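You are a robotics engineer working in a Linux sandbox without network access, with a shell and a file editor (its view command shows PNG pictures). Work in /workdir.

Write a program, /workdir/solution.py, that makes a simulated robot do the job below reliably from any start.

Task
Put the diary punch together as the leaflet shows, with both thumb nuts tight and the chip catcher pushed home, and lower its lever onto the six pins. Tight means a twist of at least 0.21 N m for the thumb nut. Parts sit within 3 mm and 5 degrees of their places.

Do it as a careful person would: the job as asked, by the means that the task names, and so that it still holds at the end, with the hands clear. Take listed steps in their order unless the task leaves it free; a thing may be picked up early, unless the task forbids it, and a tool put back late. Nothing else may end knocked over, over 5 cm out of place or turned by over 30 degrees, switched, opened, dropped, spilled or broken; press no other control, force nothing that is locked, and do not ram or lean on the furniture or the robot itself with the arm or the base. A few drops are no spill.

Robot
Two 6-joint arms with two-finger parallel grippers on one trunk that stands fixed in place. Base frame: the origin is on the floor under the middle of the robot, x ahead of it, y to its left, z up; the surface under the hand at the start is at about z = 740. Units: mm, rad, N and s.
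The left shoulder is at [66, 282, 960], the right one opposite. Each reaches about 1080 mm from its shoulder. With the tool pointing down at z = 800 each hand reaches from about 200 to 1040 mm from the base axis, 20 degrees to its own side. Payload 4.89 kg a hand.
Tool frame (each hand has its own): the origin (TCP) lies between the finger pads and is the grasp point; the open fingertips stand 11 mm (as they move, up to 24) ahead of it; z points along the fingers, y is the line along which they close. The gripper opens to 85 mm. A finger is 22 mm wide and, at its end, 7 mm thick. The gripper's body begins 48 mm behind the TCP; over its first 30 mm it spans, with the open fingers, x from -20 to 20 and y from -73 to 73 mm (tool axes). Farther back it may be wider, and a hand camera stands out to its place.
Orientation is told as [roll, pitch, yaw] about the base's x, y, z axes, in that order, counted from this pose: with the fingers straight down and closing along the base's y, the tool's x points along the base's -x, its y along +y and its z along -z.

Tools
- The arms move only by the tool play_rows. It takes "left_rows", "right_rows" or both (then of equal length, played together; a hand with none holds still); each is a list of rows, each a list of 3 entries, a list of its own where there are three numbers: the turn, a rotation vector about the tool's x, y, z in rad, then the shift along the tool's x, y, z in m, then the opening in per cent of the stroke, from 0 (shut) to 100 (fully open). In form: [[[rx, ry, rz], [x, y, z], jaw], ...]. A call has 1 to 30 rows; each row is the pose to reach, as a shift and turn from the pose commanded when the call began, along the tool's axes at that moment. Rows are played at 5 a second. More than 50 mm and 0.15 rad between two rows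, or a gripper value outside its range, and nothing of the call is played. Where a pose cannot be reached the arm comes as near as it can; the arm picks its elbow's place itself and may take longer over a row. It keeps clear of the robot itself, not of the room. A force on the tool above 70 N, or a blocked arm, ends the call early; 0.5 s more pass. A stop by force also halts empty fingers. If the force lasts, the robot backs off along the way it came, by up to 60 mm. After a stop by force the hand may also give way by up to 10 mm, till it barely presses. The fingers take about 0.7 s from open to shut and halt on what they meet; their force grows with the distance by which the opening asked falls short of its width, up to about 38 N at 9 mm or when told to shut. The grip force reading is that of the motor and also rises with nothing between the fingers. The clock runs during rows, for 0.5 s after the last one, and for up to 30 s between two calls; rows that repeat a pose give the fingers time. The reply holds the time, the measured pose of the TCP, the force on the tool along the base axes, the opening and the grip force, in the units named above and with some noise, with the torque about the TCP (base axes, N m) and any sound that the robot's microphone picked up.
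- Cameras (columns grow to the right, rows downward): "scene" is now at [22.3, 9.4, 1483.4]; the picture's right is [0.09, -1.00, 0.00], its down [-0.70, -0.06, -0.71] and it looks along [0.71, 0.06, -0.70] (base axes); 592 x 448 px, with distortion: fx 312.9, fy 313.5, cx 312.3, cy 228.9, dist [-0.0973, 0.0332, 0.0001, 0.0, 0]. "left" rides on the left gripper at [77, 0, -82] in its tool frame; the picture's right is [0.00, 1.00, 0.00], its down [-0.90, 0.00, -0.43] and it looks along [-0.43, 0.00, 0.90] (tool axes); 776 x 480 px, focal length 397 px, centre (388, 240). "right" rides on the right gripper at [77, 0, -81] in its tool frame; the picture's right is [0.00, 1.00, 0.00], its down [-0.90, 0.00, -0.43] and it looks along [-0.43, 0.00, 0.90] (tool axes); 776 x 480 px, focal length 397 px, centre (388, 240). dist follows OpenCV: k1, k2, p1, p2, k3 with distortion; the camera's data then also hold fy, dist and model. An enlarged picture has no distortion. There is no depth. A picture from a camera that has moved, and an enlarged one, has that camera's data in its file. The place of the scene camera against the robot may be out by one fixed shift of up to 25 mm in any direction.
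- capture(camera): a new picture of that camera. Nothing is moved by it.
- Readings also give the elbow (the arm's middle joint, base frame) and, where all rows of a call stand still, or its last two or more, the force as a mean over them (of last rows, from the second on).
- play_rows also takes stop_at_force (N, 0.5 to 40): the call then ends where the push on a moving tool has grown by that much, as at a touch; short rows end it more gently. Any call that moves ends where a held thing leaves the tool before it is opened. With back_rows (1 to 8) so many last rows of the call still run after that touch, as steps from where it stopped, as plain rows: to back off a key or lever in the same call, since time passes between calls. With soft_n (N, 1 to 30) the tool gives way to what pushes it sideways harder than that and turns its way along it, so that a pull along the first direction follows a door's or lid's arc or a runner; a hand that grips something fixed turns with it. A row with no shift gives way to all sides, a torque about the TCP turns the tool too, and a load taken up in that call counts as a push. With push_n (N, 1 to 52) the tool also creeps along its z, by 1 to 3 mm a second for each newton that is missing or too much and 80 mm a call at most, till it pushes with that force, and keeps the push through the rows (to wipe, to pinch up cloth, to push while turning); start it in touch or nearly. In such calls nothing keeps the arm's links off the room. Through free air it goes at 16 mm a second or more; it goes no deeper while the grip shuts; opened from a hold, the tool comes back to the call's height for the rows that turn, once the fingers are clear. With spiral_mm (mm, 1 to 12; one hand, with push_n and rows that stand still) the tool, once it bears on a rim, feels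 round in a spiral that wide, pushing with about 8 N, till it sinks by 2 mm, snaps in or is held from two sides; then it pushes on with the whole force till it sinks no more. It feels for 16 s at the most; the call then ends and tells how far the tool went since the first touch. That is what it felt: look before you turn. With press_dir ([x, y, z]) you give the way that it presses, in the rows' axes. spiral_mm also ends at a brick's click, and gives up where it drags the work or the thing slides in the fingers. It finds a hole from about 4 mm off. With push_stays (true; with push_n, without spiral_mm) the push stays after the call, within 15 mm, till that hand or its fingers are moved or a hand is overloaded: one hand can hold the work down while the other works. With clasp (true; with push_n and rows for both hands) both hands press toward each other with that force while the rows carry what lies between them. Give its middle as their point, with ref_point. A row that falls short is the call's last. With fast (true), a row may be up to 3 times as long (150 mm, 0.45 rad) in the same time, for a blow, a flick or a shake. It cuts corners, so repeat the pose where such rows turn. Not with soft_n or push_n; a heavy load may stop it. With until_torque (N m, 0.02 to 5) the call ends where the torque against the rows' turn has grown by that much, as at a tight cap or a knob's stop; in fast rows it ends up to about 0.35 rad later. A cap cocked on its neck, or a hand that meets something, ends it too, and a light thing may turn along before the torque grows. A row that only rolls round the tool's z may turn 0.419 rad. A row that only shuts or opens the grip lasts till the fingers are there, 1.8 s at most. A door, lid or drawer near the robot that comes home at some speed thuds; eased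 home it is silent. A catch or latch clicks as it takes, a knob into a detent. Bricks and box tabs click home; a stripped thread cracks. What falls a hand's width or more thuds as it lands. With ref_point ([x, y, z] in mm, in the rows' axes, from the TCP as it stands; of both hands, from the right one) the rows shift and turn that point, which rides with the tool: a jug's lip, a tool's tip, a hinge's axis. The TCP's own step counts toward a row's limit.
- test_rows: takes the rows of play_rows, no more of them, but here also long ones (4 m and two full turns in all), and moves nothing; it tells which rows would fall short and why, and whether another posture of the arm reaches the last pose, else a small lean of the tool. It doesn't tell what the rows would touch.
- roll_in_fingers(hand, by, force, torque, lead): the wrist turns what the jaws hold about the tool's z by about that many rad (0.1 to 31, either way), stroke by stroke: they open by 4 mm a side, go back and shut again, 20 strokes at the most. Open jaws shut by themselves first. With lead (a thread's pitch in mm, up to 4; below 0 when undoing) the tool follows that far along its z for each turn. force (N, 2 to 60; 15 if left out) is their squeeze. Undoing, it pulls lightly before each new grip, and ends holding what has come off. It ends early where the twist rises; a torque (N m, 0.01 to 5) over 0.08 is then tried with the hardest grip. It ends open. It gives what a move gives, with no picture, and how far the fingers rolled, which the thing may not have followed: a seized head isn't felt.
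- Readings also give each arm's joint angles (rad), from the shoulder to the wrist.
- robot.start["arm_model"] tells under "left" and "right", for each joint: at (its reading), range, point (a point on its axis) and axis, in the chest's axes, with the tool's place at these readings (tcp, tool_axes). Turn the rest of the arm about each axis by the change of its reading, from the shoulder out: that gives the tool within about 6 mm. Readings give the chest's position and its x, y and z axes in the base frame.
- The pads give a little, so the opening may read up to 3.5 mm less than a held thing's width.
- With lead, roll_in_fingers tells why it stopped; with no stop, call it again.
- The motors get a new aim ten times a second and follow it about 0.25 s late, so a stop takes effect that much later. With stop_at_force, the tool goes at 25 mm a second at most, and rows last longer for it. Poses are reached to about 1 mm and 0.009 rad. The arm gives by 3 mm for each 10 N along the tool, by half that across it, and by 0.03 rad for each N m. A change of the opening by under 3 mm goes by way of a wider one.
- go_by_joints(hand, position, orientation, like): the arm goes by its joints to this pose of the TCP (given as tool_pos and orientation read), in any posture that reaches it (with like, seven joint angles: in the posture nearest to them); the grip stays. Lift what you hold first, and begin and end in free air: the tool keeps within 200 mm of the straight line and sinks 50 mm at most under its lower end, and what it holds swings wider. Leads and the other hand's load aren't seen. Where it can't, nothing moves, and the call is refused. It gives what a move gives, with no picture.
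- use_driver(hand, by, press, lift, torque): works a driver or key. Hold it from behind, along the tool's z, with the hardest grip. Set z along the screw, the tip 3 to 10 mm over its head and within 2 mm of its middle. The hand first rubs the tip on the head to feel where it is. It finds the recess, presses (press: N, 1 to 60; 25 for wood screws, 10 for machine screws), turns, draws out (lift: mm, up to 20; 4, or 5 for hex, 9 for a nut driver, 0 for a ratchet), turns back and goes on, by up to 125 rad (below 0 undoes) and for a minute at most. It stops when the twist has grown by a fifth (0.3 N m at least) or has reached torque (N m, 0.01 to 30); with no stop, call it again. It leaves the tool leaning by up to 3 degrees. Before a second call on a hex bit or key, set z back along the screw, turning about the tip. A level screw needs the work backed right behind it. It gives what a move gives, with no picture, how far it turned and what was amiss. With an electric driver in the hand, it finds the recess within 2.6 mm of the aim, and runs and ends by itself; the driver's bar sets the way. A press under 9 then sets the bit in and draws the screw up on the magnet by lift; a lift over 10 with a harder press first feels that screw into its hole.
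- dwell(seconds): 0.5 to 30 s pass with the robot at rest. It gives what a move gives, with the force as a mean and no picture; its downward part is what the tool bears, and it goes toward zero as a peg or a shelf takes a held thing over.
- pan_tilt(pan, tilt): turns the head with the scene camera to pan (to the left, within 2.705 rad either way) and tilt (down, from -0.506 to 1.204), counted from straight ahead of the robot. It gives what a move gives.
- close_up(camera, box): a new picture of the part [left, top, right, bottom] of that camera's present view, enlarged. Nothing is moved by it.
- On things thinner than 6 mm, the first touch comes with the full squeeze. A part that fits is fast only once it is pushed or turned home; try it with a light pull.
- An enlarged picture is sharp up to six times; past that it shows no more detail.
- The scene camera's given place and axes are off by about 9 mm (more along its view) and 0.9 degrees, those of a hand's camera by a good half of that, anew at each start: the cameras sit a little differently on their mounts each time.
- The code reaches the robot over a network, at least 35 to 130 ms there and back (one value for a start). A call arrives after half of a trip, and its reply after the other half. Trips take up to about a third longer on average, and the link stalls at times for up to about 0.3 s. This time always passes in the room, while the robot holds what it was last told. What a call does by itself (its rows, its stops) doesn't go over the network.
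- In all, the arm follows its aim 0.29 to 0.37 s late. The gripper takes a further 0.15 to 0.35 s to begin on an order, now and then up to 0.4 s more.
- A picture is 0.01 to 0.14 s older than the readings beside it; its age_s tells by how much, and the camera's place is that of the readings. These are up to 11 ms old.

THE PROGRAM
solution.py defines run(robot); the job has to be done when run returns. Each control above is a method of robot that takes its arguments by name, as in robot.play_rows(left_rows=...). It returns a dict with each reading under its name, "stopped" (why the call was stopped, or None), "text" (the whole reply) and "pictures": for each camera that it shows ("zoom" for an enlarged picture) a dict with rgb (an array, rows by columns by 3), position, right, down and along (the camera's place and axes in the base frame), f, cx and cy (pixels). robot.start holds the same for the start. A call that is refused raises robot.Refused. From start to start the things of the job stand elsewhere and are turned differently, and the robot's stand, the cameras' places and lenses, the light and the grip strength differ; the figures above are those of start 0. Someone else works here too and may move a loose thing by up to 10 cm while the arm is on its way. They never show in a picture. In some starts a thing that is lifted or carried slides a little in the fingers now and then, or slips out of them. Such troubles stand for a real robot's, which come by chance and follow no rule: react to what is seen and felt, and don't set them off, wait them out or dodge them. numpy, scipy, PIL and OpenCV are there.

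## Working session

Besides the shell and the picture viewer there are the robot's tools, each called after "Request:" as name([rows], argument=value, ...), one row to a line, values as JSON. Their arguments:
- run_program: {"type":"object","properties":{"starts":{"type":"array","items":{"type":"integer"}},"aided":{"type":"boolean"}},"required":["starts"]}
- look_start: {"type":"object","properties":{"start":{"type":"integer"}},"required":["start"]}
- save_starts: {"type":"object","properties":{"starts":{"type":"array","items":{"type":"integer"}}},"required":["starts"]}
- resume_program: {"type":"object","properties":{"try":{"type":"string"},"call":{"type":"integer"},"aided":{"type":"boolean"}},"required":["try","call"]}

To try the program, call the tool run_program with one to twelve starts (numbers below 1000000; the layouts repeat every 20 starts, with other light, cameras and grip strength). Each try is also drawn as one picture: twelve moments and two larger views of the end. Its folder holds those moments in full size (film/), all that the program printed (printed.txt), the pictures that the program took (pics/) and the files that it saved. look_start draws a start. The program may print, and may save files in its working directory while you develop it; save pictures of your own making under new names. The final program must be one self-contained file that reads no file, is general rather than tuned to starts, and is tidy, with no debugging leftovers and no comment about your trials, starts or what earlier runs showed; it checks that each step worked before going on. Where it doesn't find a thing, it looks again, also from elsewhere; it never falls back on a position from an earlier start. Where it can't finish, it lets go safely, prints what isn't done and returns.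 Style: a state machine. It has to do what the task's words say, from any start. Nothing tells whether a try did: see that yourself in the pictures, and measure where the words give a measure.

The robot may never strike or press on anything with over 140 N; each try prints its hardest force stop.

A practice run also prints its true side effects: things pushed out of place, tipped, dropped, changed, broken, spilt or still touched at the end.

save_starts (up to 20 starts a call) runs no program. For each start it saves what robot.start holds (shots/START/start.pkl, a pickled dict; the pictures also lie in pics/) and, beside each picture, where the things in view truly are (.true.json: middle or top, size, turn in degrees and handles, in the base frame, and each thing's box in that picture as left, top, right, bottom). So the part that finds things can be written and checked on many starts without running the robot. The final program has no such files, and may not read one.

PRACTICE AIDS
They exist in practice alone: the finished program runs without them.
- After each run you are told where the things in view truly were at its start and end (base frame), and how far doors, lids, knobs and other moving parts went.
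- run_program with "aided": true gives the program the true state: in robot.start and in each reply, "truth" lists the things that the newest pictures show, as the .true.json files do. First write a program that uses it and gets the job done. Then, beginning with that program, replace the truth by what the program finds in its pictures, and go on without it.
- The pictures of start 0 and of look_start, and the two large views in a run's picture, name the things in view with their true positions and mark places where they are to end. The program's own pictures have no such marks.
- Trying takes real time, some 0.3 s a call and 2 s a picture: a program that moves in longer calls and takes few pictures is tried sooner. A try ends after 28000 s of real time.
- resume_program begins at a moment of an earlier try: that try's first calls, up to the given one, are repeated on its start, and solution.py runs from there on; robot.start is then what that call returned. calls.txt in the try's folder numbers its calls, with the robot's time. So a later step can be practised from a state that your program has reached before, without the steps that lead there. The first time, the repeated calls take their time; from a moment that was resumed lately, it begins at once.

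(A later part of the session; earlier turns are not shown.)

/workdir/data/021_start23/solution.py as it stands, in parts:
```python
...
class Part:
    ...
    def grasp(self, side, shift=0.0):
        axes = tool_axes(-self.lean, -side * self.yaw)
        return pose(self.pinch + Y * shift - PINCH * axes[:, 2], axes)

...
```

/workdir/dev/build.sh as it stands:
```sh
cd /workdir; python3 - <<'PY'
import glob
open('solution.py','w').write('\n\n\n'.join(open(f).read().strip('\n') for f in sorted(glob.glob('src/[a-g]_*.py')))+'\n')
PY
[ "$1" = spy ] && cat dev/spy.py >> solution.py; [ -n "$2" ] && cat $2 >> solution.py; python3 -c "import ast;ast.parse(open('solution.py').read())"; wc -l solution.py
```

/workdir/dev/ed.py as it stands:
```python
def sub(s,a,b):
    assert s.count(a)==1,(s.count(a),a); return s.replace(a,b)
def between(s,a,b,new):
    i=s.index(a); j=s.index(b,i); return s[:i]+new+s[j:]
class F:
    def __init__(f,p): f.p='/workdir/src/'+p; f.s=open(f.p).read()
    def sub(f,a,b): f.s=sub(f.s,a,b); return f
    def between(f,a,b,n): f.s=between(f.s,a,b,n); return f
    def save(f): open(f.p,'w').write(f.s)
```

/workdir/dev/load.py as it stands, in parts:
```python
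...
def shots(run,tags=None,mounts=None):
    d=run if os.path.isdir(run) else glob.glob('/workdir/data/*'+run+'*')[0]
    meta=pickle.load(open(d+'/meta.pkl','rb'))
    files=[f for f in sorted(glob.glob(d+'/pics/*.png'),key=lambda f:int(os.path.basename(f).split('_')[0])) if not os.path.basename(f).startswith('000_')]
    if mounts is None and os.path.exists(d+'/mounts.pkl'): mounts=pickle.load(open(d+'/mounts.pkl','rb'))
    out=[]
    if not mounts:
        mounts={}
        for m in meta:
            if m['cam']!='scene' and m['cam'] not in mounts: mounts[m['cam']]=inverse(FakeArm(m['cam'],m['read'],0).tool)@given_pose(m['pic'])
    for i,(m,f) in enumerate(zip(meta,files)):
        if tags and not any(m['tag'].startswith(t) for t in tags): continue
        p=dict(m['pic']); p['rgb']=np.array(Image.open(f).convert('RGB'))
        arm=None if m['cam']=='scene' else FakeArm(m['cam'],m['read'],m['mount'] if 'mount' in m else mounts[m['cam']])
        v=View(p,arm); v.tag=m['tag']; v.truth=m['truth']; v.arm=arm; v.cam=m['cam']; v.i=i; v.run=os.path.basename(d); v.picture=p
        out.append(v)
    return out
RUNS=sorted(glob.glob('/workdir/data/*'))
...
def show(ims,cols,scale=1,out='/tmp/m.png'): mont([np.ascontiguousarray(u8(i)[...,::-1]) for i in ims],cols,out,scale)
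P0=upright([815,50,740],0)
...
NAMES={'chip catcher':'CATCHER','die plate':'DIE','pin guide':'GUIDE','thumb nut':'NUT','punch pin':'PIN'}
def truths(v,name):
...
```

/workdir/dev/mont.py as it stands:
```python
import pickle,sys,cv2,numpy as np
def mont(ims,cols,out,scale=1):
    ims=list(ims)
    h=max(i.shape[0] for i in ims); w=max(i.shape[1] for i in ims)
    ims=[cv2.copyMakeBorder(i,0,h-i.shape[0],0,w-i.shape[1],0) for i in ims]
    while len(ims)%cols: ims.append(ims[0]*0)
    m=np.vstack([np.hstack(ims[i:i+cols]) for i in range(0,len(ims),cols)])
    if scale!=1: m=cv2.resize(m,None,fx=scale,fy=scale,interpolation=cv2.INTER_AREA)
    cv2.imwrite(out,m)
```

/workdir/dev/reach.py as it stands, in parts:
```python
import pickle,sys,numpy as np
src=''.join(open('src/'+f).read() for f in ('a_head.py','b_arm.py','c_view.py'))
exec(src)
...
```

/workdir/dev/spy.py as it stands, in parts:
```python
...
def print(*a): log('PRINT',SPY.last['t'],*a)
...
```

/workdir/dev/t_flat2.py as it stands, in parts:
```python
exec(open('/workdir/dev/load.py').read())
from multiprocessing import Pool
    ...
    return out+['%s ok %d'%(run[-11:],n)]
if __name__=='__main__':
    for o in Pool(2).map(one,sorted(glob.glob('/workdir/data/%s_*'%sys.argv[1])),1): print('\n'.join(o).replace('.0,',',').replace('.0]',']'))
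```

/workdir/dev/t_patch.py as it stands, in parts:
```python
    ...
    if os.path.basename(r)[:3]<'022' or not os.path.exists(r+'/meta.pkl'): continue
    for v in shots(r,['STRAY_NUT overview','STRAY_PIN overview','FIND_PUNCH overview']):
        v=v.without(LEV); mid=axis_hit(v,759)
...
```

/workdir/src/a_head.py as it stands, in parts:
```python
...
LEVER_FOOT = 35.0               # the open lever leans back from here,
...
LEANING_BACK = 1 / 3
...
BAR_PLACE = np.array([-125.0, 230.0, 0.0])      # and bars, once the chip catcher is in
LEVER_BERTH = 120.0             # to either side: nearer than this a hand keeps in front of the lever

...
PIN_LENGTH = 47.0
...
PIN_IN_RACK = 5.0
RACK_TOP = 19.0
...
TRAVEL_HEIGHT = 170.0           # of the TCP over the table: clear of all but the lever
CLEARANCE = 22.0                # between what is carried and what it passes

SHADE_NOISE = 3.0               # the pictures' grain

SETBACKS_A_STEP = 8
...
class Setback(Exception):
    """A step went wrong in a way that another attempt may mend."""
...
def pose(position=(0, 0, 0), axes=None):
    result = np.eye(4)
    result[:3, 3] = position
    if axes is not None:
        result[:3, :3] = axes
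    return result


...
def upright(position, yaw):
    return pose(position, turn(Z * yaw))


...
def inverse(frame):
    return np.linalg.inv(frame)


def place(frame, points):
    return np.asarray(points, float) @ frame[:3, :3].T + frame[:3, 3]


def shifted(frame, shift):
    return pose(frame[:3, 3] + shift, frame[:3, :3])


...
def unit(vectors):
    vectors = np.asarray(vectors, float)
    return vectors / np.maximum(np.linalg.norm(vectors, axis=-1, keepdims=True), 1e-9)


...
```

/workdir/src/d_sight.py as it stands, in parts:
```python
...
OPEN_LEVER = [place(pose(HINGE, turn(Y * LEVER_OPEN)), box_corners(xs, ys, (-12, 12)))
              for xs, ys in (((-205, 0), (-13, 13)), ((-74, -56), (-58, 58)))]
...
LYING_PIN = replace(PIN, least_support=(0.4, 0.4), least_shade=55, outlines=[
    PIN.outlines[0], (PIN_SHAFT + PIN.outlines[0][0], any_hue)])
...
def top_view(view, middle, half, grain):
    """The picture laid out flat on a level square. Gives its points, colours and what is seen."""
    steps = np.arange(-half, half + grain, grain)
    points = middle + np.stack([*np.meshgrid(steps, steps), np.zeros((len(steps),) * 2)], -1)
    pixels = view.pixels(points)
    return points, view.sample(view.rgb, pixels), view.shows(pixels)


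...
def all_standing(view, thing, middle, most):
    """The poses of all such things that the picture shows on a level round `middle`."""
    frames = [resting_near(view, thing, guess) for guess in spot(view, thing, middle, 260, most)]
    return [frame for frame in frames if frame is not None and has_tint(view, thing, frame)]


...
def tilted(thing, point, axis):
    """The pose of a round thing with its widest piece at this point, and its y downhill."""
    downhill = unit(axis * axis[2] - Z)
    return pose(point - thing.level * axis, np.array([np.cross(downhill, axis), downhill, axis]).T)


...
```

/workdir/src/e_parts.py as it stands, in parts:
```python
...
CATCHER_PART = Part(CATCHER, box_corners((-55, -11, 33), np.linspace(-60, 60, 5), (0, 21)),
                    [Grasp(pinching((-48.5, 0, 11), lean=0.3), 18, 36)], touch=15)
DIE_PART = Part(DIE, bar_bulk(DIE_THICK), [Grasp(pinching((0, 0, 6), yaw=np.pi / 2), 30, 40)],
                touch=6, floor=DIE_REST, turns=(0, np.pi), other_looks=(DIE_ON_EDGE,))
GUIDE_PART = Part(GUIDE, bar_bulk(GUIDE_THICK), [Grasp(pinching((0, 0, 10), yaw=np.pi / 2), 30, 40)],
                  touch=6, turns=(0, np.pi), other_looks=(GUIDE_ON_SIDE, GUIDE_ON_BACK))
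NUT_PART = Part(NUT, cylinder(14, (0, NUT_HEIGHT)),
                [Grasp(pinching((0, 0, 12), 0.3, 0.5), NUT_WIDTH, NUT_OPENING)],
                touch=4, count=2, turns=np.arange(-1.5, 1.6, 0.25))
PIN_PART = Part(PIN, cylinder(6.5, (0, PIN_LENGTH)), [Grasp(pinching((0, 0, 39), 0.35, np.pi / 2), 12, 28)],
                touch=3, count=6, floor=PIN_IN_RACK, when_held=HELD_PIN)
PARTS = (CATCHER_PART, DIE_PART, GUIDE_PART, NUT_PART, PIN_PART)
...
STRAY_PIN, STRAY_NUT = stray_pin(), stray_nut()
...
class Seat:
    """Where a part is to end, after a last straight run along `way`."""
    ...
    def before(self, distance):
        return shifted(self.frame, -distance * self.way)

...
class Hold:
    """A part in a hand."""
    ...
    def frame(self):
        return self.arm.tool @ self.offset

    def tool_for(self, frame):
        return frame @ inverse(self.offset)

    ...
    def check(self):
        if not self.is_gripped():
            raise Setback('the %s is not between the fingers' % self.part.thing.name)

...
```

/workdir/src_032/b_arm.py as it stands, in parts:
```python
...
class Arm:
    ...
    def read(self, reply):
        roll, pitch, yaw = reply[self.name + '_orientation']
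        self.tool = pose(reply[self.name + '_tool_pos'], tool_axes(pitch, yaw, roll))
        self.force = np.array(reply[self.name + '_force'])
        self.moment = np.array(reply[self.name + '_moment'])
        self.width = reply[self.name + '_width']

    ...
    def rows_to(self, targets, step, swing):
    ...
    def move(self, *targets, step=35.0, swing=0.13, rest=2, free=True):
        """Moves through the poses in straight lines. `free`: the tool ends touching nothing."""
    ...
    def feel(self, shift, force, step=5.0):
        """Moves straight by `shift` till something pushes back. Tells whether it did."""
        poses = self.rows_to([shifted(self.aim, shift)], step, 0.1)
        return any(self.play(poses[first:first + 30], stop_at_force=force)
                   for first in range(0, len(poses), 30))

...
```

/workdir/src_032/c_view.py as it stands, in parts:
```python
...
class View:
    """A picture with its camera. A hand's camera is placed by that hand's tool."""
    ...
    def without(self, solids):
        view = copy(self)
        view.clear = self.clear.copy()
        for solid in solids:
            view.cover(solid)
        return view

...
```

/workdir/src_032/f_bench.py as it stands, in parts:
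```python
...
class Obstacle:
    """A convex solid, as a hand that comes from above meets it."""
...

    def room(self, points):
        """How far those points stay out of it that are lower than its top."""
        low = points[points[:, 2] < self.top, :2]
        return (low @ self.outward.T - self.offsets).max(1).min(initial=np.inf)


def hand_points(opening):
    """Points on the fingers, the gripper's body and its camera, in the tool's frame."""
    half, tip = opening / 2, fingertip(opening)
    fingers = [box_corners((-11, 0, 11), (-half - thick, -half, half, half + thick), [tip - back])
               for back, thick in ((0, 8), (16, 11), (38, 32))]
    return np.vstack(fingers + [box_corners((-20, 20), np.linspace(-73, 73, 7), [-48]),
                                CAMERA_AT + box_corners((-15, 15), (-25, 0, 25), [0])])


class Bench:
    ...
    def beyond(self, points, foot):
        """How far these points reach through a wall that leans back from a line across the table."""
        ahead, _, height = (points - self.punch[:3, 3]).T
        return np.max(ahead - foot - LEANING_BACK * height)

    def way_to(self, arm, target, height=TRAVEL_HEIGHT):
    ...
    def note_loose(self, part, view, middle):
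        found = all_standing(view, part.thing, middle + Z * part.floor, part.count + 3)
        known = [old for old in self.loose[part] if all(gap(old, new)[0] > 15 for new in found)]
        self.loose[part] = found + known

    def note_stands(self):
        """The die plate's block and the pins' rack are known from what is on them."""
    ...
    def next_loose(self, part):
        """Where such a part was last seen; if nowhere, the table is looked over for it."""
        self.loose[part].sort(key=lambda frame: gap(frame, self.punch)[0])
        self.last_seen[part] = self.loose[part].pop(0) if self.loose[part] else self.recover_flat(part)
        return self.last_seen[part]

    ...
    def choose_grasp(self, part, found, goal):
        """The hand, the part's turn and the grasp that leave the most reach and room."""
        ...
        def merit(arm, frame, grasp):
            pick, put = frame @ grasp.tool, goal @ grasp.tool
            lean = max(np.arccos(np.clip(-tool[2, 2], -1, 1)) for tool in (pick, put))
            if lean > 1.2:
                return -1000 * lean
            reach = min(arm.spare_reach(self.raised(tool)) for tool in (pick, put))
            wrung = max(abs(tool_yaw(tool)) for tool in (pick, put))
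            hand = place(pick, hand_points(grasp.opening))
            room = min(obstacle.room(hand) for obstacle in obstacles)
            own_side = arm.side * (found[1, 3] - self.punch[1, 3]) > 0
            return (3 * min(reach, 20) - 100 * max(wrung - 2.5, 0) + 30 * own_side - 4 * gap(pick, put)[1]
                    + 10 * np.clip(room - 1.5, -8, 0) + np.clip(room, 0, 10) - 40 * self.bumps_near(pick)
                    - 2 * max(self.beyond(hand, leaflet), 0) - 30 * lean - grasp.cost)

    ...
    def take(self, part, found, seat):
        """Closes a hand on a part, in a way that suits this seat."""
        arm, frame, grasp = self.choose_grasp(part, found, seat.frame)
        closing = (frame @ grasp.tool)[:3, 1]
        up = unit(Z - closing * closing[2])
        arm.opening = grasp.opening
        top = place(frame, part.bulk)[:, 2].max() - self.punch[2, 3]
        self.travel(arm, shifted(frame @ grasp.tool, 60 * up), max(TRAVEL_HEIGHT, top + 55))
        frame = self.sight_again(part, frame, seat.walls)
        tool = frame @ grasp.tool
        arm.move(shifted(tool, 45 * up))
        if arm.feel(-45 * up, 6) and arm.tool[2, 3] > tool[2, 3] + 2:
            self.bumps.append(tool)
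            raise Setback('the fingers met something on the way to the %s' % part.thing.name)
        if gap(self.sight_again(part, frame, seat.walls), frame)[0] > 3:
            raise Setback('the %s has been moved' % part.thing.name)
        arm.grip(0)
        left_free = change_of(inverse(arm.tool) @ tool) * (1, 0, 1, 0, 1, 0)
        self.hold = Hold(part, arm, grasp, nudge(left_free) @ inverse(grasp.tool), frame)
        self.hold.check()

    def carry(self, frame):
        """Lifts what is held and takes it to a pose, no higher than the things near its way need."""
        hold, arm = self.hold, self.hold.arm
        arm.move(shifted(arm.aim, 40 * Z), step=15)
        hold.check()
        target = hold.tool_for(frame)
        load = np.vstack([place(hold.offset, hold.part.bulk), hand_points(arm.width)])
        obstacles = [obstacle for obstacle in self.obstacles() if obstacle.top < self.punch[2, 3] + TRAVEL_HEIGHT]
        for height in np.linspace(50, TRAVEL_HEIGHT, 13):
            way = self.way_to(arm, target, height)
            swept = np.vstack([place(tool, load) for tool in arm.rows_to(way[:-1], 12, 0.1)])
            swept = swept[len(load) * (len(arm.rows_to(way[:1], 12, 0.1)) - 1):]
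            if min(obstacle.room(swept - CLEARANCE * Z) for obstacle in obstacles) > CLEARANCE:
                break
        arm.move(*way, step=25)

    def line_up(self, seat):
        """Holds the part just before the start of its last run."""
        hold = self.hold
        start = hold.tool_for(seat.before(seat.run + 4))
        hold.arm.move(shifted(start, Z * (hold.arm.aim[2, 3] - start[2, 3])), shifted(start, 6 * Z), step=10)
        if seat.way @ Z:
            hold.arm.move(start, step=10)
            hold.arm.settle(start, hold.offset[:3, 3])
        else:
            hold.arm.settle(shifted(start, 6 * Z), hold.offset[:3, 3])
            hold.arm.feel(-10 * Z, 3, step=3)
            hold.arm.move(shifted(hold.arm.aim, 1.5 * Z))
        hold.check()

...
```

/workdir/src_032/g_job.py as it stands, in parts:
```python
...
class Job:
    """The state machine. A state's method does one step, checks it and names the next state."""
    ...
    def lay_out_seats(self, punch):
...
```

View /tmp/m.png

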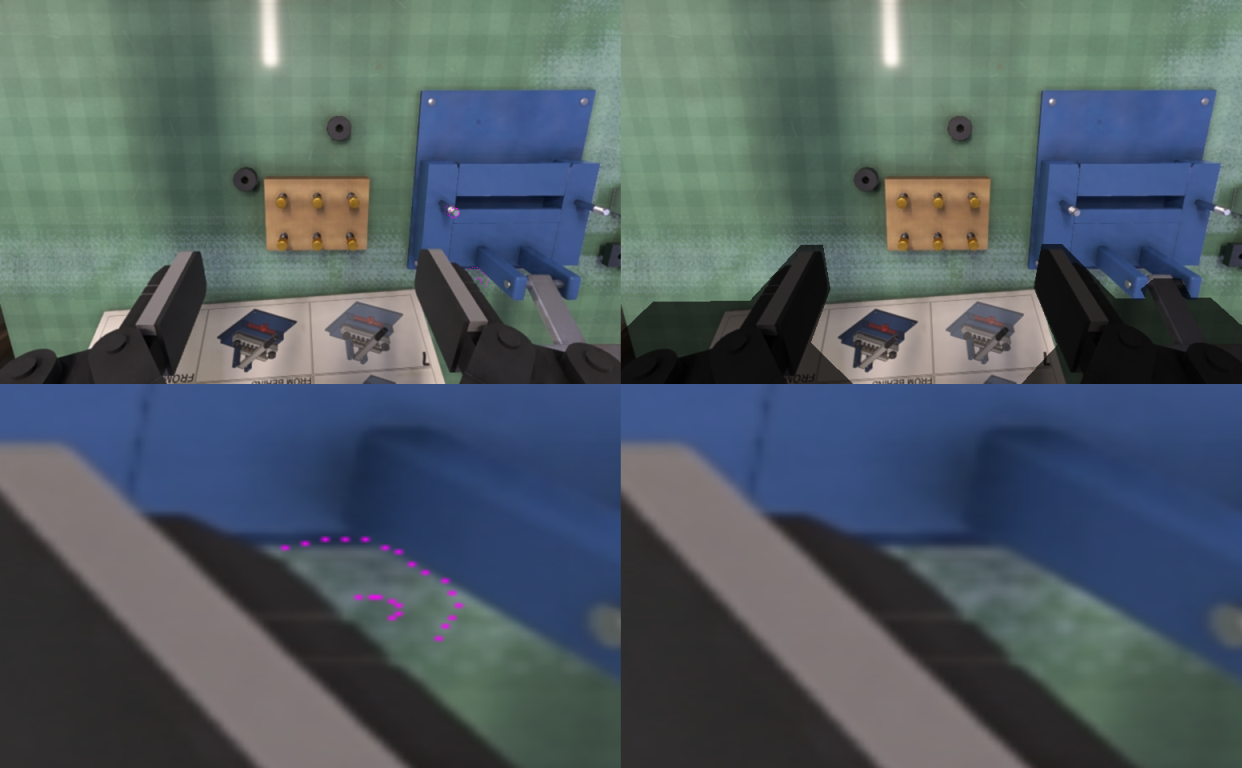

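```bash
cd /workdir; ls data | tail -60 | tr '\n' ' '; echo; for d in data/02[79]_* data/032_* data/03[5-9]_*; do [ -f $d/log.txt ] && grep -E "SLIP|measure_round \[|passed its limit" $d/log.txt | grep -v PRINT | sed -E "s/^ +//; s/\[\(\[.*//; s/'//g; s/, move, play//; s/array//" | cut -c1-150 | sed "s|^|$(basename $d) |"; done
```

```text
032_start60 032_start61 032_start62 032_start63 032_start64 032_start65 032_start66 032_start67 033_start11 033_start12 033_start2 033_start4 033_start6 033_start7 033_start8 033_start9 034_start10 034_start13 034_start14 034_start15 034_start16 034_start17 034_start18 034_start19 035_start68 035_start69 035_start70 035_start71 035_start72 035_start73 035_start74 035_start75 035_start76 035_start77 035_start78 035_start79 036_start80 036_start81 036_start82 036_start83 036_start84 036_start85 036_start86 036_start87 036_start88 036_start89 036_start90 036_start91 039_start100 039_start101 039_start102 039_start103 039_start92 039_start93 039_start94 039_start95 039_start96 039_start97 039_start98 039_start99 
027_start32 SLIP [carry, travel] 140.1 [805.0, 331.1, 808.7] 30.0 -> 142.4 [802.5, 310.0, 908.9] 0.0 23
027_start32 374.2 measure_round [ 770.  -213.3  759. ] (([ 771.1, -213.2,  745.4]), [-0.35, -0.1, 0.93]) 
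027_start32 433.7 measure_round [ 771.5 -214.9  759. ] None 
027_start32 461.9 measure_round [761.6  47.7 759. ] None 
027_start32 488.0 measure_round [930.2 135.5 759. ] None 
027_start32 515.9 measure_round [ 910.5 -587.   759. ] None 
027_start32 552.4 measure_round [566.1  44.3 759. ] None 
027_start32 584.2 measure_round [ 832.1 -242.5  759. ] None 
027_start32 613.0 measure_round [766.2  21.1 759. ] None 
027_start32 657.8 measure_round [ 771.6 -214.5  759. ] None 
027_start32 684.1 measure_round [ 853.4 -237.3  759. ] None 
027_start32 713.4 measure_round [760.9  47.4 759. ] None 
027_start32 740.0 measure_round [933.6 136.2 759. ] None 
027_start32 782.1 measure_round [564.9  45.5 759. ] None 
027_start32 818.0 measure_round [765.8  22.5 759. ] None 
027_start32 847.2 measure_round [845.7 109.1 759. ] None 
027_start32 894.8 measure_round [ 771.1 -215.2  759. ] (([ 771.9, -214.7,  746.7]), [-0.34, -0.1, 0.93]) 
027_start32 950.3 measure_round [ 771.1 -215.6  759. ] (([ 768.3, -215.3,  748.8]), [0.0, 0.0, 1.0]) 
027_start32 988.8 measure_round [ 771.3 -214.9  759. ] (([ 772.2, -216. ,  746.3]), [-0.34, 0.1, 0.93]) 
027_start32 1032.6 measure_round [ 771.5 -215.3  759. ] None 
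027_start32 1060.5 measure_round [761.4  46.7 759. ] None 
027_start32 1086.2 measure_round [933.4 137.6 759. ] None 
027_start32 1124.3 measure_round [565.6  45.  759. ] None 
027_start32 1155.4 measure_round [ 829.9 -242.4  759. ] None 
027_start32 1183.2 measure_round [765.9  21.2 759. ] None 
027_start32 stop: 1211.5 stopped in row 14 (left hand): the force on the tool passed its limit at 78 N (the readings are from after the
027_start32 1236.8 measure_round [ 771.7 -215.   759. ] None 
027_start32 1264.9 measure_round [761.4  46.6 759. ] None 
027_start32 1310.2 measure_round [ 771.2 -215.3  759. ] None 
027_start32 1338.5 measure_round [761.4  47.1 759. ] None 
027_start32 1364.4 measure_round [932.1 136.7 759. ] None 
027_start32 1399.2 measure_round [ 854.3 -237.8  759. ] None 
027_start32 1429.8 measure_round [562.2  45.4 759. ] None 
027_start32 1477.8 measure_round [811.  -73.4 759. ] None 
027_start32 1502.8 measure_round [ 559.6 -248.1  759. ] None 
027_start32 1535.1 measure_round [895.3 357.4 759. ] None 
027_start32 1558.5 measure_round [917.8 320.  759. ] None 
027_start32 1586.3 measure_round [902.3 405.1 759. ] None 
027_start32 1612.0 measure_round [725.4 478.8 759. ] None 
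027_start32 1639.7 measure_round [694.6 481.9 759. ] None 
027_start32 1667.5 measure_round [636.5 482.2 759. ] None 
027_start32 1698.8 measure_round [941.2 -42.5 759. ] None 
027_start32 1734.5 measure_round [943.3 406.4 759. ] None 
027_start32 1768.1 measure_round [951.8 439.5 759. ] None 
027_start32 1798.0 measure_round [863.4 528.4 759. ] None 
027_start32 1825.7 measure_round [953.1 486.7 759. ] None 
027_start32 1857.2 measure_round [846.6 314.5 759. ] None 
027_start32 1885.3 measure_round [561.7 215.3 759. ] None 
027_start32 1913.7 measure_round [768.2  82.1 759. ] None 
027_start32 1951.0 measure_round [ 771.4 -215.1  759. ] None 
027_start32 1979.9 measure_round [ 851.6 -238.5  759. ] None 
027_start32 2011.0 measure_round [761.4  46.5 759. ] None 
027_start32 2052.9 measure_round [565.2  45.4 759. ] None 
027_start32 stop: 2099.3 stopped in row 14 (left hand): the force on the tool passed its limit at 81 N (the readings are from after the
027_start32 2123.7 measure_round [ 771.3 -215.   759. ] None 
027_start32 2153.4 measure_round [761.5  46.8 759. ] None 
027_start32 2180.7 measure_round [931.2 136.9 759. ] None 
027_start32 2222.9 measure_round [564.9  43.9 759. ] None 
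027_start32 2255.8 measure_round [ 832.9 -242.6  759. ] None 
027_start32 2291.3 measure_round [846.6 109.4 759. ] None 
027_start32 2321.8 measure_round [915.1 -22.4 759. ] None 
027_start32 stop: 2352.6 stopped in row 15 (left hand): the force on the tool passed its limit at 75 N (the readings are from after the
027_start33 369.5 measure_round [ 727.2 -215.   759.3] (([ 727. , -215.6,  750. ]), [0.0, 0.0, 1.0]) 
027_start33 SLIP [run, tighten_nut, run_nut_down, play] 500.4 [815.0, 127.3, 836.7] 26.4 -> 502.1 [815.5, 127.4, 835.1] 27.9 9
027_start34 SLIP [put_in, carry] 107.5 [893.3, 294.6, 777.4] 30.0 -> 109.6 [894.4, 294.7, 816.8] 0.2 5
027_start35 SLIP [run, tighten_nut, run_nut_down, play] 232.4 [814.9, -27.9, 835.1] 27.3 -> 235.0 [815.0, -28.3, 835.1] 27.3 9
027_start35 720.2 measure_round [ 870.8 -123.2  759.3] (([ 860. , -130.6,  769.5]), [0.0, 0.0, 1.0]) 
027_start36 SLIP [run, tighten_nut, run_nut_down, play] 422.1 [815.2, 126.8, 836.5] 26.6 -> 423.7 [816.5, 127.5, 836.2] 25.4 9
027_start40 697.8 measure_round [ 815.7 -167.4  759.1] (([ 809.9, -170.6,  769.3]), [0.0, 0.0, 1.0]) 
029_start45 SLIP [put_in, carry] 118.0 [890.1, 289.9, 777.1] 29.9 -> 120.1 [889.6, 290.0, 817.3] 0.1 5
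029_start47 SLIP [put_in, carry] 145.1 [806.3, 272.7, 769.9] 30.2 -> 147.4 [805.4, 273.8, 809.8] 0.0 5
029_start47 SLIP [carry, travel] 207.6 [662.6, -146.8, 810.6] 27.6 -> 209.9 [693.2, -117.7, 912.5] 0.0 17
029_start47 396.1 measure_round [ 666.8 -146.2  759. ] (([ 667.6, -145.4,  748.8]), [0.0, 0.0, 1.0]) 
029_start47 SLIP [carry, travel] 707.8 [860.7, -177.0, 842.7] 12.1 -> 711.0 [789.6, -21.6, 908.5] 0.0 18
029_start47 793.4 measure_round [ 801.  -100.2  759. ] (([819.9, -98.8, 745.8]), [-0.99, 0.15, 0.01]) 
029_start47 852.8 measure_round [ 694.8 -190.3  746. ] (([ 705.4, -204.8,  745.2]), [-0.63, 0.78, 0.04]) 
029_start48 SLIP [run, tighten_nut, run_nut_down, play] 229.1 [815.0, -27.7, 835.7] 27.3 -> 231.8 [815.3, -29.0, 834.5] 26.0 9
029_start48 371.5 measure_round [606.9 -53.4 759. ] (([606. , -50.8, 748.8]), [0.0, 0.0, 1.0]) 
029_start48 SLIP [run, tighten_nut, run_nut_down, play] 468.6 [814.4, 126.0, 834.6] 27.1 -> 471.6 [814.4, 125.7, 834.6] 25.9 9
029_start51 SLIP [carry, travel] 82.3 [634.7, 291.2, 810.2] 17.9 -> 84.9 [636.5, 247.1, 909.2] 0.0 24
032_start56 SLIP [run, tighten_nut, run_nut_down, play] 203.2 [814.7, -27.0, 837.2] 27.4 -> 204.9 [815.8, -27.5, 836.3] 25.6 9
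032_start56 SLIP [run, tighten_nut, run_nut_down, play] 321.1 [814.7, -28.1, 835.1] 27.5 -> 322.5 [814.9, -28.4, 834.8] 26.9 9
032_start56 716.6 measure_round [ 815.2 -123.4  758.9] (([ 810. , -130.2,  767.8]), [0.0, 0.0, 1.0]) 
032_start57 SLIP [put_in, carry] 73.0 [615.6, 268.6, 810.2] 18.0 -> 76.1 [639.4, 57.5, 808.7] 0.3 15
032_start57 SLIP [put_in, carry] 107.5 [608.2, 155.3, 808.5] 17.7 -> 110.4 [643.6, 50.5, 799.6] 0.1 11
032_start66 322.9 measure_round [ 612.6 -173.   759. ] (([ 612.8, -175.2,  748.2]), [0.0, 0.0, 1.0]) 
032_start67 SLIP [put_in, carry] 345.3 [696.6, -222.0, 809.3] 27.8 -> 347.9 [730.2, -80.6, 838.1] 0.0 21
032_start67 366.7 measure_round [ 708.2 -181.9  759.4] (([ 709.5, -181.1,  749.5]), [0.0, 0.0, 1.0]) 
039_start100 380.1 measure_round [ 720.9 -138.3  759.7] (([ 723.7, -138.6,  750.4]), [0.0, 0.0, 1.0]) 
039_start100 752.1 measure_round [ 814.7 -122.9  759.7] (([ 810.1, -130.6,  770.2]), [0.0, 0.0, 1.0]) 
039_start101 SLIP [put_in, carry] 624.6 [810.0, -217.4, 841.9] 12.0 -> 627.1 [801.6, -139.9, 899.1] 0.2 18
039_start101 683.0 measure_round [ 795.1 -305.6  759.6] (([ 784.9, -294.6,  745.4]), [0.67, -0.74, 0.03]) 
039_start101 SLIP [set_down, carry] 706.5 [796.9, -307.1, 805.6] 11.9 -> 713.5 [694.4, -190.8, 806.7] 0.0 30
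039_start101 734.0 measure_round [ 709.4 -216.7  759.6] (([ 696.3, -202.8,  745.5]), [0.64, -0.77, 0.03]) 
039_start101 SLIP [set_down, carry] 757.8 [708.0, -216.7, 805.5] 12.1 -> 761.0 [645.7, -201.8, 805.8] 0.0 30
039_start101 778.5 measure_round [ 689.3 -246.9  759.6] (([ 710.6, -250.8,  745.3]), [-0.99, 0.14, 0.02]) 
039_start101 826.3 measure_round [ 694.  -189.9  746.6] (([ 704.5, -203.4,  745.3]), [-0.62, 0.78, 0.03]) 
039_start101 SLIP [put_in, carry] 847.2 [685.0, -180.7, 803.9] 11.5 -> 849.8 [699.6, -157.1, 909.8] 0.1 24
039_start102 stop: 164.1 stopped in row 20 (left hand): the force on the tool passed its limit at 75 N (the readings are from after the
039_start102 SLIP [put_in, carry] 640.4 [811.0, -216.8, 842.7] 11.6 -> 644.5 [782.6, 14.4, 904.0] 0.1 18
039_start102 689.6 measure_round [826.8 -86.8 759.5] (([846. , -74.8, 746. ]), [-0.88, -0.47, 0.02]) 
039_start102 736.5 measure_round [ 694.5 -190.4  746.5] (([ 703.1, -206.8,  746.1]), [-0.64, 0.76, 0.02]) 
039_start103 362.4 measure_round [ 737.1 -253.8  759.2] (([ 737.6, -254. ,  749.2]), [0.0, 0.0, 1.0]) 
039_start92 SLIP [put_in, carry] 73.3 [641.5, 251.0, 809.5] 18.1 -> 76.4 [643.0, 59.0, 801.8] 0.0 15
039_start92 SLIP [put_in, carry] 173.9 [891.3, 290.7, 817.8] 29.9 -> 176.0 [861.9, 242.1, 890.5] 0.0 19
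039_start95 SLIP [put_in, carry] 143.8 [785.3, 310.3, 808.4] 30.0 -> 146.3 [784.1, 238.3, 869.6] 0.0 19
039_start95 SLIP [put_in, carry] 390.3 [672.1, -145.6, 771.2] 27.0 -> 392.6 [672.5, -146.6, 810.8] 0.0 5
039_start95 411.8 measure_round [ 683.  -154.5  759.4] (([ 682.7, -153.6,  751.7]), [0.41, -0.57, 0.71]) 
039_start95 477.7 measure_round [ 694.9 -190.4  753.7] (([ 696.6, -191.3,  752.8]), [-0.64, 0.77, -0.01]) 
039_start96 SLIP [run, tighten_nut, run_nut_down, play] 479.5 [814.9, 127.4, 836.4] 27.5 -> 481.9 [815.1, 128.2, 835.5] 26.0 9
039_start99 333.3 measure_round [611.4 -85.8 758.8] (([609.8, -86.8, 748.7]), [0.0, 0.0, 1.0]) 
```

```bash
cd /workdir; cat > /tmp/a.py <<'E'
exec(open('/workdir/dev/load.py').read())
from multiprocessing import Pool
def one(d):
    out=[]
    try: vs=shots(d,['FIND_PUNCH overview'])
    except Exception as e: return []
    walls=[place(P0,s) for s in OPEN_LEVER]
    for v in vs:
        if not v.truth: continue
        side=1 if v.cam=='left' else -1
        for part in PARTS:
            name=[k for k in NAMES if k.replace('punch ','')==part.thing.name][0]
            tr=truths(v,name)
            fs=all_standing(v.without(walls),part.thing,np.array([780,50+side*230,740.4])+Z*part.floor,part.count+3)
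            for f in fs:
                e=min([np.linalg.norm(f[:2,3]-t[:2,3]) for t in tr],default=999)
                if e>6: out.append((os.path.basename(d),v.cam,name,f[:3,3].round(),round(e)))
    return [len(vs)]+out
if __name__=='__main__':
    ds=[d for d in RUNS if os.path.exists(d+'/meta.pkl') and os.path.basename(d)[:3]>='022']
    n=0
    with Pool(4) as p:
        for r in p.imap(one,ds):
            if r: n+=r[0]
            for x in r[1:]: print(x,flush=True)
    print(n,'views')
E
nproc; time python3 /tmp/a.py
```

```text
2
('029_start47', 'left', 'thumb nut', array([928.,  60., 740.]), 329)
('039_start102', 'right', 'thumb nut', array([925.,  38., 740.]), 266)
214 views
real	7m9.154s
user	11m48.039s
sys	0m39.461s
```

```bash
cd /workdir; cp -r src src_035; cat > /tmp/e.py <<'E'
exec(open('/workdir/dev/ed.py').read())
F('a_head.py').sub("""LEVER_BERTH = 120.0 ""","""LEVER_HALF_WIDTH = 65.0
LEVER_BERTH = 120.0 """).sub("""CLEARANCE = 22.0                # between what is carried and what it passes
""","""CLEARANCE = 22.0                # between what is carried and what it passes
CLIMB = 15.0                    # the most that it rises or sinks from row to row
APPROACH = 45.0                 # the last stretch of the way to a part, which is done by feel
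""").save()
f=F('f_bench.py')
f.between('''    def room(self, points):''','''

def hand_points''','''    def outside(self, points):
        return (points[:, :2] @ self.outward.T - self.offsets).max(1)

    def room(self, points):
        """How far those points stay out of it that are lower than its top."""
        return self.outside(points[points[:, 2] < self.top]).min(initial=np.inf)

    def lift_over(self, points):
        """How far these points have to rise to be well clear of it."""
        return self.top + CLEARANCE - points[self.outside(points) < CLEARANCE, 2].min(initial=np.inf)
''')
f.sub('''        return np.max(ahead - foot - LEANING_BACK * height)
''','''        return np.max(ahead - foot - LEANING_BACK * height, initial=-np.inf)

    def under_lever(self, points):
        """Whether the open lever bars the way down to where the feeling for these points begins."""
        in_line = np.abs(points[:, 1] - self.punch[1, 3]) < LEVER_HALF_WIDTH
        return self.beyond(points[in_line] + APPROACH * Z, LEVER_FOOT) > 0
''')
f.sub('''        known = [old for old''','''        found = [frame for frame in found if not self.under_lever(place(frame, part.bulk))]
        known = [old for old''')
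f.sub('''                    - 2 * max(self.beyond(hand, leaflet), 0) - 30 * lean - grasp.cost)''',
'''                    - 2 * max(self.beyond(hand, leaflet), 0) - 500 * self.under_lever(hand) - 30 * lean - grasp.cost)''')
f.sub('''        closing = (frame @ grasp.tool)[:3, 1]
''','''        if self.under_lever(place(frame @ grasp.tool, hand_points(grasp.opening))):
            raise Setback('the lever is in the way to the %s' % part.thing.name)
        closing = (frame @ grasp.tool)[:3, 1]
''')
f.sub("shifted(frame @ grasp.tool, 60 * up)","shifted(frame @ grasp.tool, (APPROACH + 15) * up)")
f.sub("arm.move(shifted(tool, 45 * up))","arm.move(shifted(tool, APPROACH * up))")
f.sub("arm.feel(-45 * up, 6)","arm.feel(-APPROACH * up, 6)")
f.between('''    def carry(self, frame):''','''    def line_up''','''    def low_way(self, arm, target, load):
        """A way to a pose that is nowhere higher than the things near it need. `load`: in the tool's frame."""
        obstacles = [obstacle for obstacle in self.obstacles() if obstacle.top < self.punch[2, 3] + TRAVEL_HEIGHT]
        way = arm.rows_to(self.way_to(arm, target, 0), 20, 0.1)
        given = np.array([tool[2, 3] for tool in way])
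        least = np.concatenate([given[:1], np.full(len(way) - 2, given.min()), given[-1:]])
        lifts = [max(obstacle.lift_over(place(tool, load)) for obstacle in obstacles) for tool in way]
        rows = np.arange(len(way))
        heights = np.max(np.maximum(given + lifts, least) - CLIMB * np.abs(rows - rows[:, None]), axis=1)
        return [shifted(tool, Z * rise) for tool, rise in zip(way, heights - given)] + [target]

    def carry(self, frame):
        """Lifts what is held and takes it to a pose. It is kept low, so that it has not far to fall."""
        hold, arm = self.hold, self.hold.arm
        arm.move(shifted(arm.aim, 40 * Z), step=15)
        hold.check()
        load = np.vstack([place(hold.offset, hold.part.bulk), hand_points(arm.width)])
        arm.move(*self.low_way(arm, hold.tool_for(frame), load), step=26)

''')
f.save()
E
python3 /tmp/e.py; ls shots | head -30 | tr '\n' ' '; python3 - <<'E'
import json,glob
for s in sorted(glob.glob('/workdir/shots/*/pics/*scene*.true.json'))[:20]:
    t=json.load(open(s)); t=t if isinstance(t,list) else t.get('things',t)
    print(s.split('/')[3],[(x['name'],x.get('centre'),x.get('size')) for x in t if x['name'] not in('punch pin','thumb nut','chip catcher','die plate','pin guide')][:6])
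    break
E
```

```text
0 1 10 11 12 13 14 15 16 17 18 19 2 3 4 5 6 7 8 9 0 []
```

```bash
cd /workdir; cat > /tmp/a.py <<'E'
exec(open('/workdir/dev/load.py').read())
ims=[]
for k in range(20):
    st=pickle.load(open('/workdir/shots/%d/start.pkl'%k,'rb'))
    v=View(st['pictures']['scene'])
    pts,col,seen=top_view(v,np.array([850,50,740]),520,3.4)
    ims.append(np.ascontiguousarray(np.transpose(col,(1,0,2))[::-1,::-1][50:250]))
show(ims,4,1)
E
python3 /tmp/a.py
```

```text
(no output)
```

View /tmp/m.png

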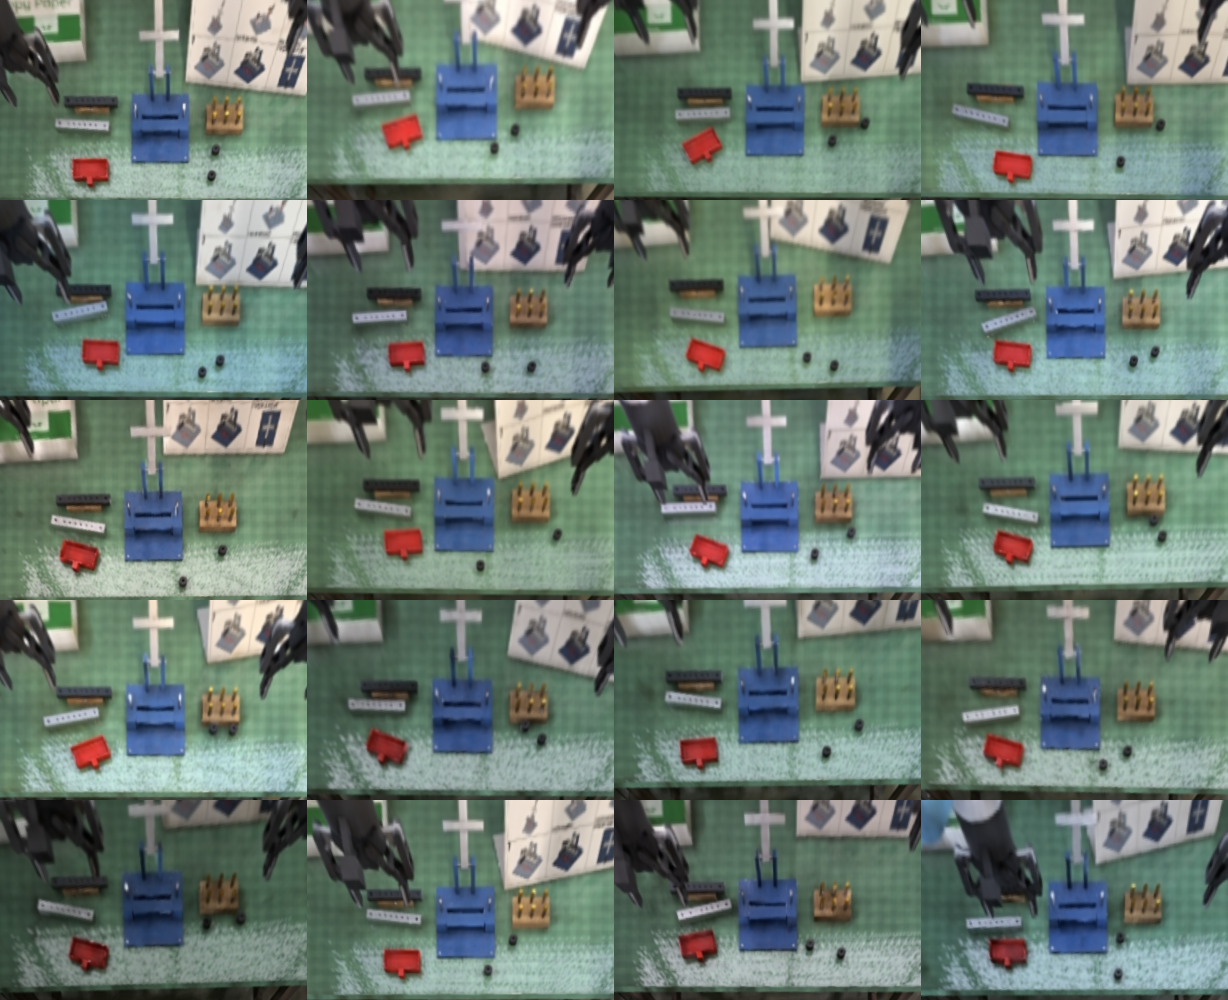

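```bash
cd /workdir; cat > /tmp/e.py <<'E'
exec(open('/workdir/dev/ed.py').read())
f=F('f_bench.py')
f.sub('''        way = arm.rows_to(self.way_to(arm, target, 0), 20, 0.1)
''','''        # A stand may hold a part that has been overlooked.
        obstacles += [Obstacle(stand + Z * (PIN_IN_RACK + PIN_LENGTH - RACK_TOP)) for stand in self.stands]
        way = arm.rows_to(self.way_to(arm, target, 0), 20, 0.1)
''').save()
E
python3 /tmp/e.py; cat > /tmp/a.py <<'E'
exec(open('/workdir/dev/load.py').read())
class R: pass
r=R(); r.start=pickle.load(open('/workdir/shots/2/start.pkl','rb'))
j=Job(r); b=j.bench; b.punch=P0; j.lay_out_seats(P0)
b.loose[CATCHER_PART]=[upright([715,297,740],0.5)]
b.loose[DIE_PART]=[upright([890,290,752],0)]
b.loose[GUIDE_PART]=[upright([817,294,740],0.05)]
b.loose[NUT_PART]=[upright([731,-145,740],0),upright([792,-255,740],0)]
b.loose[PIN_PART]=[upright([x,y,745],0) for x in(810,860) for y in(-130,-170,-210)]
b.note_stands()
def go(part,found,seat,goal=None):
    arm,frame,grasp=b.choose_grasp(part,found,seat.frame)
    tool=frame@grasp.tool
    ul=b.under_lever(place(tool,hand_points(grasp.opening))),b.under_lever(place(seat.frame@grasp.tool,hand_points(grasp.opening)))
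    arm.aim=shifted(tool,40*Z); h=Hold(part,arm,grasp,inverse(grasp.tool),frame)
    load=np.vstack([place(h.offset,part.bulk),hand_points(grasp.width)])
    goal=shifted(seat.before(seat.run),25*Z-32*X) if goal is None else goal
    t=time.time(); way=b.low_way(arm,h.tool_for(goal),load); t=time.time()-t
    rows=arm.rows_to(way,26,0.13)
    print(part.thing.name,arm.name,ul,len(way),len(rows),'%.2f'%t,[int(place(w@h.offset,part.bulk)[:,2].min()-740) for w in way])
for seat in [j.catcher,j.die,j.guide]+j.nuts+j.pins:
    go(seat.part,b.next_loose(seat.part),seat); b.seated.append(seat)
    if seat is j.guide: go(STRAY_NUT.laid,P0@STRAY_NUT.laid_at,j.nuts[0]); go(STRAY_NUT.laid,P0@STRAY_NUT.laid_at,j.nuts[1])
    if seat in j.pins[::2]: go(STRAY_PIN.laid,P0@STRAY_PIN.laid_at,j.pins[j.pins.index(seat)+1])
g=P0@STRAY_PIN.laid_at
for p in ([785,-294,745.4],[846,-75,746],[850,60,782],[720,250,745.4],[930,50,745.4],[930,-30,745.4],[930,-70,745.4]):
  for ax in ([0.67,-0.74,0.03],[1,0,0.03],[0,1,0.03]):
    print(p,ax,end=' '); go(STRAY_PIN.fallen,tilted(LYING_PIN,np.array(p,float),unit(ax)),Seat(STRAY_PIN.fallen,g,-Z,run=0),shifted(g,40*Z))
E
python3 /tmp/a.py | cut -c1-210
```

```text
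chip catcher left (np.False_, np.False_) 17 17 0.01 [40, 31, 31, 31, 31, 41, 56, 56, 56, 41, 31, 31, 31, 31, 31, 31, 31]
die plate left (np.False_, np.False_) 19 19 0.01 [65, 65, 65, 78, 93, 93, 93, 93, 93, 93, 93, 93, 93, 93, 93, 93, 93, 98, 98]
pin guide left (np.False_, np.False_) 18 18 0.01 [48, 63, 78, 93, 93, 93, 93, 93, 93, 93, 93, 93, 93, 93, 93, 93, 98, 98]
thumb nut right (np.False_, np.False_) 22 22 0.02 [39, 39, 36, 37, 38, 38, 38, 38, 38, 38, 40, 55, 56, 60, 71, 82, 84, 92, 93, 93, 98, 98]
thumb nut right (np.False_, np.False_) 22 22 0.02 [39, 39, 36, 38, 38, 38, 30, 29, 38, 50, 53, 55, 56, 71, 74, 82, 84, 85, 93, 93, 98, 98]
thumb nut right (np.False_, np.False_) 13 13 0.01 [40, 40, 40, 46, 61, 72, 70, 85, 85, 93, 93, 98, 98]
thumb nut right (np.False_, np.False_) 25 26 0.02 [72, 72, 72, 72, 72, 72, 72, 72, 72, 73, 88, 103, 103, 103, 103, 99, 85, 85, 85, 85, 93, 93, 93, 98, 98]
pin right (np.False_, np.False_) 17 18 0.02 [72, 72, 72, 73, 88, 103, 103, 103, 103, 88, 85, 85, 85, 85, 85, 90, 90]
pin right (np.False_, np.False_) 22 22 0.03 [37, 37, 33, 29, 25, 21, 20, 20, 20, 29, 42, 56, 56, 56, 56, 68, 84, 85, 85, 85, 90, 90]
pin right (np.False_, np.False_) 17 18 0.02 [72, 72, 72, 73, 88, 103, 103, 103, 103, 103, 88, 85, 85, 85, 85, 90, 90]
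pin right (np.False_, np.False_) 17 18 0.02 [72, 72, 72, 72, 72, 73, 88, 103, 103, 103, 103, 88, 85, 85, 85, 90, 90]
pin right (np.False_, np.False_) 22 22 0.03 [37, 37, 33, 29, 25, 21, 20, 20, 20, 20, 28, 42, 56, 56, 56, 70, 84, 85, 85, 85, 90, 90]
pin right (np.False_, np.False_) 16 17 0.02 [72, 72, 72, 72, 73, 88, 103, 103, 103, 103, 103, 88, 85, 85, 90, 90]
pin right (np.False_, np.False_) 17 18 0.02 [72, 72, 72, 72, 72, 72, 72, 73, 88, 103, 103, 103, 88, 85, 85, 90, 90]
pin right (np.False_, np.False_) 22 22 0.02 [37, 37, 33, 29, 25, 21, 20, 20, 20, 20, 20, 27, 41, 56, 70, 86, 102, 102, 89, 85, 90, 90]
pin right (np.False_, np.False_) 17 18 0.01 [72, 72, 72, 72, 72, 72, 73, 88, 103, 103, 103, 103, 103, 88, 85, 90, 90]
[785, -294, 745.4] [0.67, -0.74, 0.03] pin right (np.False_, np.False_) 37 37 0.03 [37, 37, 37, 37, 38, 38, 38, 38, 38, 38, 38, 38, 38, 38, 38, 38, 38, 38, 38, 38, 38, 38, 38, 37, 37, 37, 37, 37, 37, 37, 37, 37
[785, -294, 745.4] [1, 0, 0.03] pin right (np.False_, np.False_) 28 28 0.02 [37, 37, 37, 37, 37, 38, 53, 38, 39, 54, 68, 53, 38, 37, 37, 37, 37, 37, 37, 37, 37, 37, 37, 37, 37, 37, 37, 37]
[785, -294, 745.4] [0, 1, 0.03] pin right (np.False_, np.False_) 12 12 0.01 [37, 39, 54, 69, 53, 38, 37, 37, 37, 37, 37, 37]
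[846, -75, 746] [0.67, -0.74, 0.03] pin right (np.False_, np.False_) 38 40 0.03 [114, 103, 103, 88, 73, 71, 69, 55, 40, 39, 39, 39, 39, 39, 39, 39, 39, 39, 39, 39, 38, 38, 38, 38, 38, 38, 38, 38, 38, 38, 38, 37
[846, -75, 746] [1, 0, 0.03] pin right (np.False_, np.False_) 29 31 0.02 [113, 100, 100, 85, 70, 71, 71, 71, 70, 70, 70, 70, 70, 69, 69, 54, 39, 37, 37, 37, 37, 37, 37, 37, 37, 37, 37, 37, 37]
[846, -75, 746] [0, 1, 0.03] pin right (np.False_, np.False_) 15 16 0.01 [85, 100, 85, 72, 72, 72, 72, 69, 54, 39, 37, 37, 37, 37, 37]
[850, 60, 782] [0.67, -0.74, 0.03] pin right (np.False_, np.False_) 41 43 0.03 [131, 124, 116, 116, 116, 109, 94, 79, 64, 48, 37, 37, 37, 37, 37, 37, 37, 37, 37, 37, 37, 37, 37, 37, 37, 37, 38, 38, 38, 38, 38, 
[850, 60, 782] [1, 0, 0.03] pin left (np.False_, np.False_) 29 31 0.02 [131, 116, 114, 114, 114, 114, 114, 114, 114, 112, 101, 99, 84, 69, 54, 39, 38, 37, 37, 37, 37, 37, 37, 37, 37, 37, 37, 37, 37]
[850, 60, 782] [0, 1, 0.03] pin right (np.False_, np.False_) 20 22 0.01 [133, 118, 116, 116, 116, 114, 113, 99, 84, 72, 71, 56, 41, 37, 37, 37, 37, 37, 37, 37]
[720, 250, 745.4] [0.67, -0.74, 0.03] pin left (np.False_, np.False_) 40 40 0.03 [37, 37, 37, 37, 38, 38, 38, 38, 38, 38, 38, 38, 38, 39, 38, 38, 38, 38, 38, 38, 38, 38, 38, 38, 38, 38, 37, 37, 37, 37, 37, 37, 
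[720, 250, 745.4] [1, 0, 0.03] pin left (np.False_, np.False_) 28 28 0.02 [37, 37, 37, 37, 37, 37, 37, 37, 37, 37, 37, 37, 37, 37, 37, 37, 37, 37, 37, 37, 37, 37, 37, 37, 37, 37, 37, 37]
[720, 250, 745.4] [0, 1, 0.03] pin left (np.False_, np.False_) 28 28 0.02 [37, 37, 37, 37, 37, 37, 37, 37, 37, 40, 37, 37, 37, 37, 37, 37, 37, 37, 37, 37, 37, 37, 37, 37, 37, 37, 37, 37]
[930, 50, 745.4] [0.67, -0.74, 0.03] pin left (np.True_, np.False_) 43 49 0.03 [197, 197, 197, 191, 176, 161, 146, 133, 123, 123, 122, 122, 121, 121, 116, 115, 110, 106, 103, 102, 102, 102, 101, 90, 90, 75, 60,
[930, 50, 745.4] [1, 0, 0.03] pin right (np.True_, np.False_) 32 37 0.03 [190, 188, 188, 173, 158, 143, 128, 114, 114, 114, 114, 114, 114, 101, 101, 99, 84, 69, 54, 39, 37, 37, 37, 37, 37, 37, 37, 37, 37, 37, 3
[930, 50, 745.4] [0, 1, 0.03] pin right (np.True_, np.False_) 24 30 0.02 [195, 195, 195, 190, 175, 160, 145, 129, 121, 121, 115, 103, 95, 80, 71, 55, 40, 33, 33, 32, 31, 31, 37, 37]
[930, -30, 745.4] [0.67, -0.74, 0.03] pin right (np.False_, np.False_) 45 50 0.03 [190, 190, 182, 178, 163, 148, 133, 114, 97, 85, 67, 49, 31, 25, 20, 20, 20, 20, 20, 20, 20, 20, 20, 20, 20, 20, 20, 20, 20, 20,
[930, -30, 745.4] [1, 0, 0.03] pin right (np.False_, np.False_) 32 37 0.02 [190, 188, 188, 173, 158, 143, 127, 111, 108, 105, 94, 93, 77, 75, 75, 74, 70, 67, 56, 43, 41, 40, 38, 36, 35, 27, 27, 28, 28, 28, 37, 
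[930, -30, 745.4] [0, 1, 0.03] pin right (np.False_, np.False_) 20 25 0.01 [188, 188, 188, 185, 170, 155, 140, 125, 110, 95, 80, 72, 57, 42, 38, 37, 37, 37, 37, 37]
[930, -70, 745.4] [0.67, -0.74, 0.03] pin right (np.False_, np.False_) 44 45 0.03 [69, 73, 88, 103, 108, 108, 103, 91, 75, 74, 72, 70, 66, 51, 36, 31, 32, 32, 32, 32, 32, 32, 32, 32, 32, 32, 32, 32, 32, 32, 32,
[930, -70, 745.4] [1, 0, 0.03] pin right (np.False_, np.False_) 32 34 0.02 [109, 94, 79, 86, 101, 101, 101, 86, 72, 72, 72, 72, 72, 72, 72, 72, 71, 70, 70, 70, 55, 40, 37, 37, 37, 37, 37, 37, 37, 37, 37, 37]
[930, -70, 745.4] [0, 1, 0.03] pin right (np.False_, np.False_) 19 19 0.01 [42, 57, 72, 72, 81, 94, 100, 85, 72, 72, 72, 72, 57, 42, 37, 37, 37, 37, 37]
```

```bash
cd /workdir; sh dev/build.sh spy
```

```text
1840 solution.py
```

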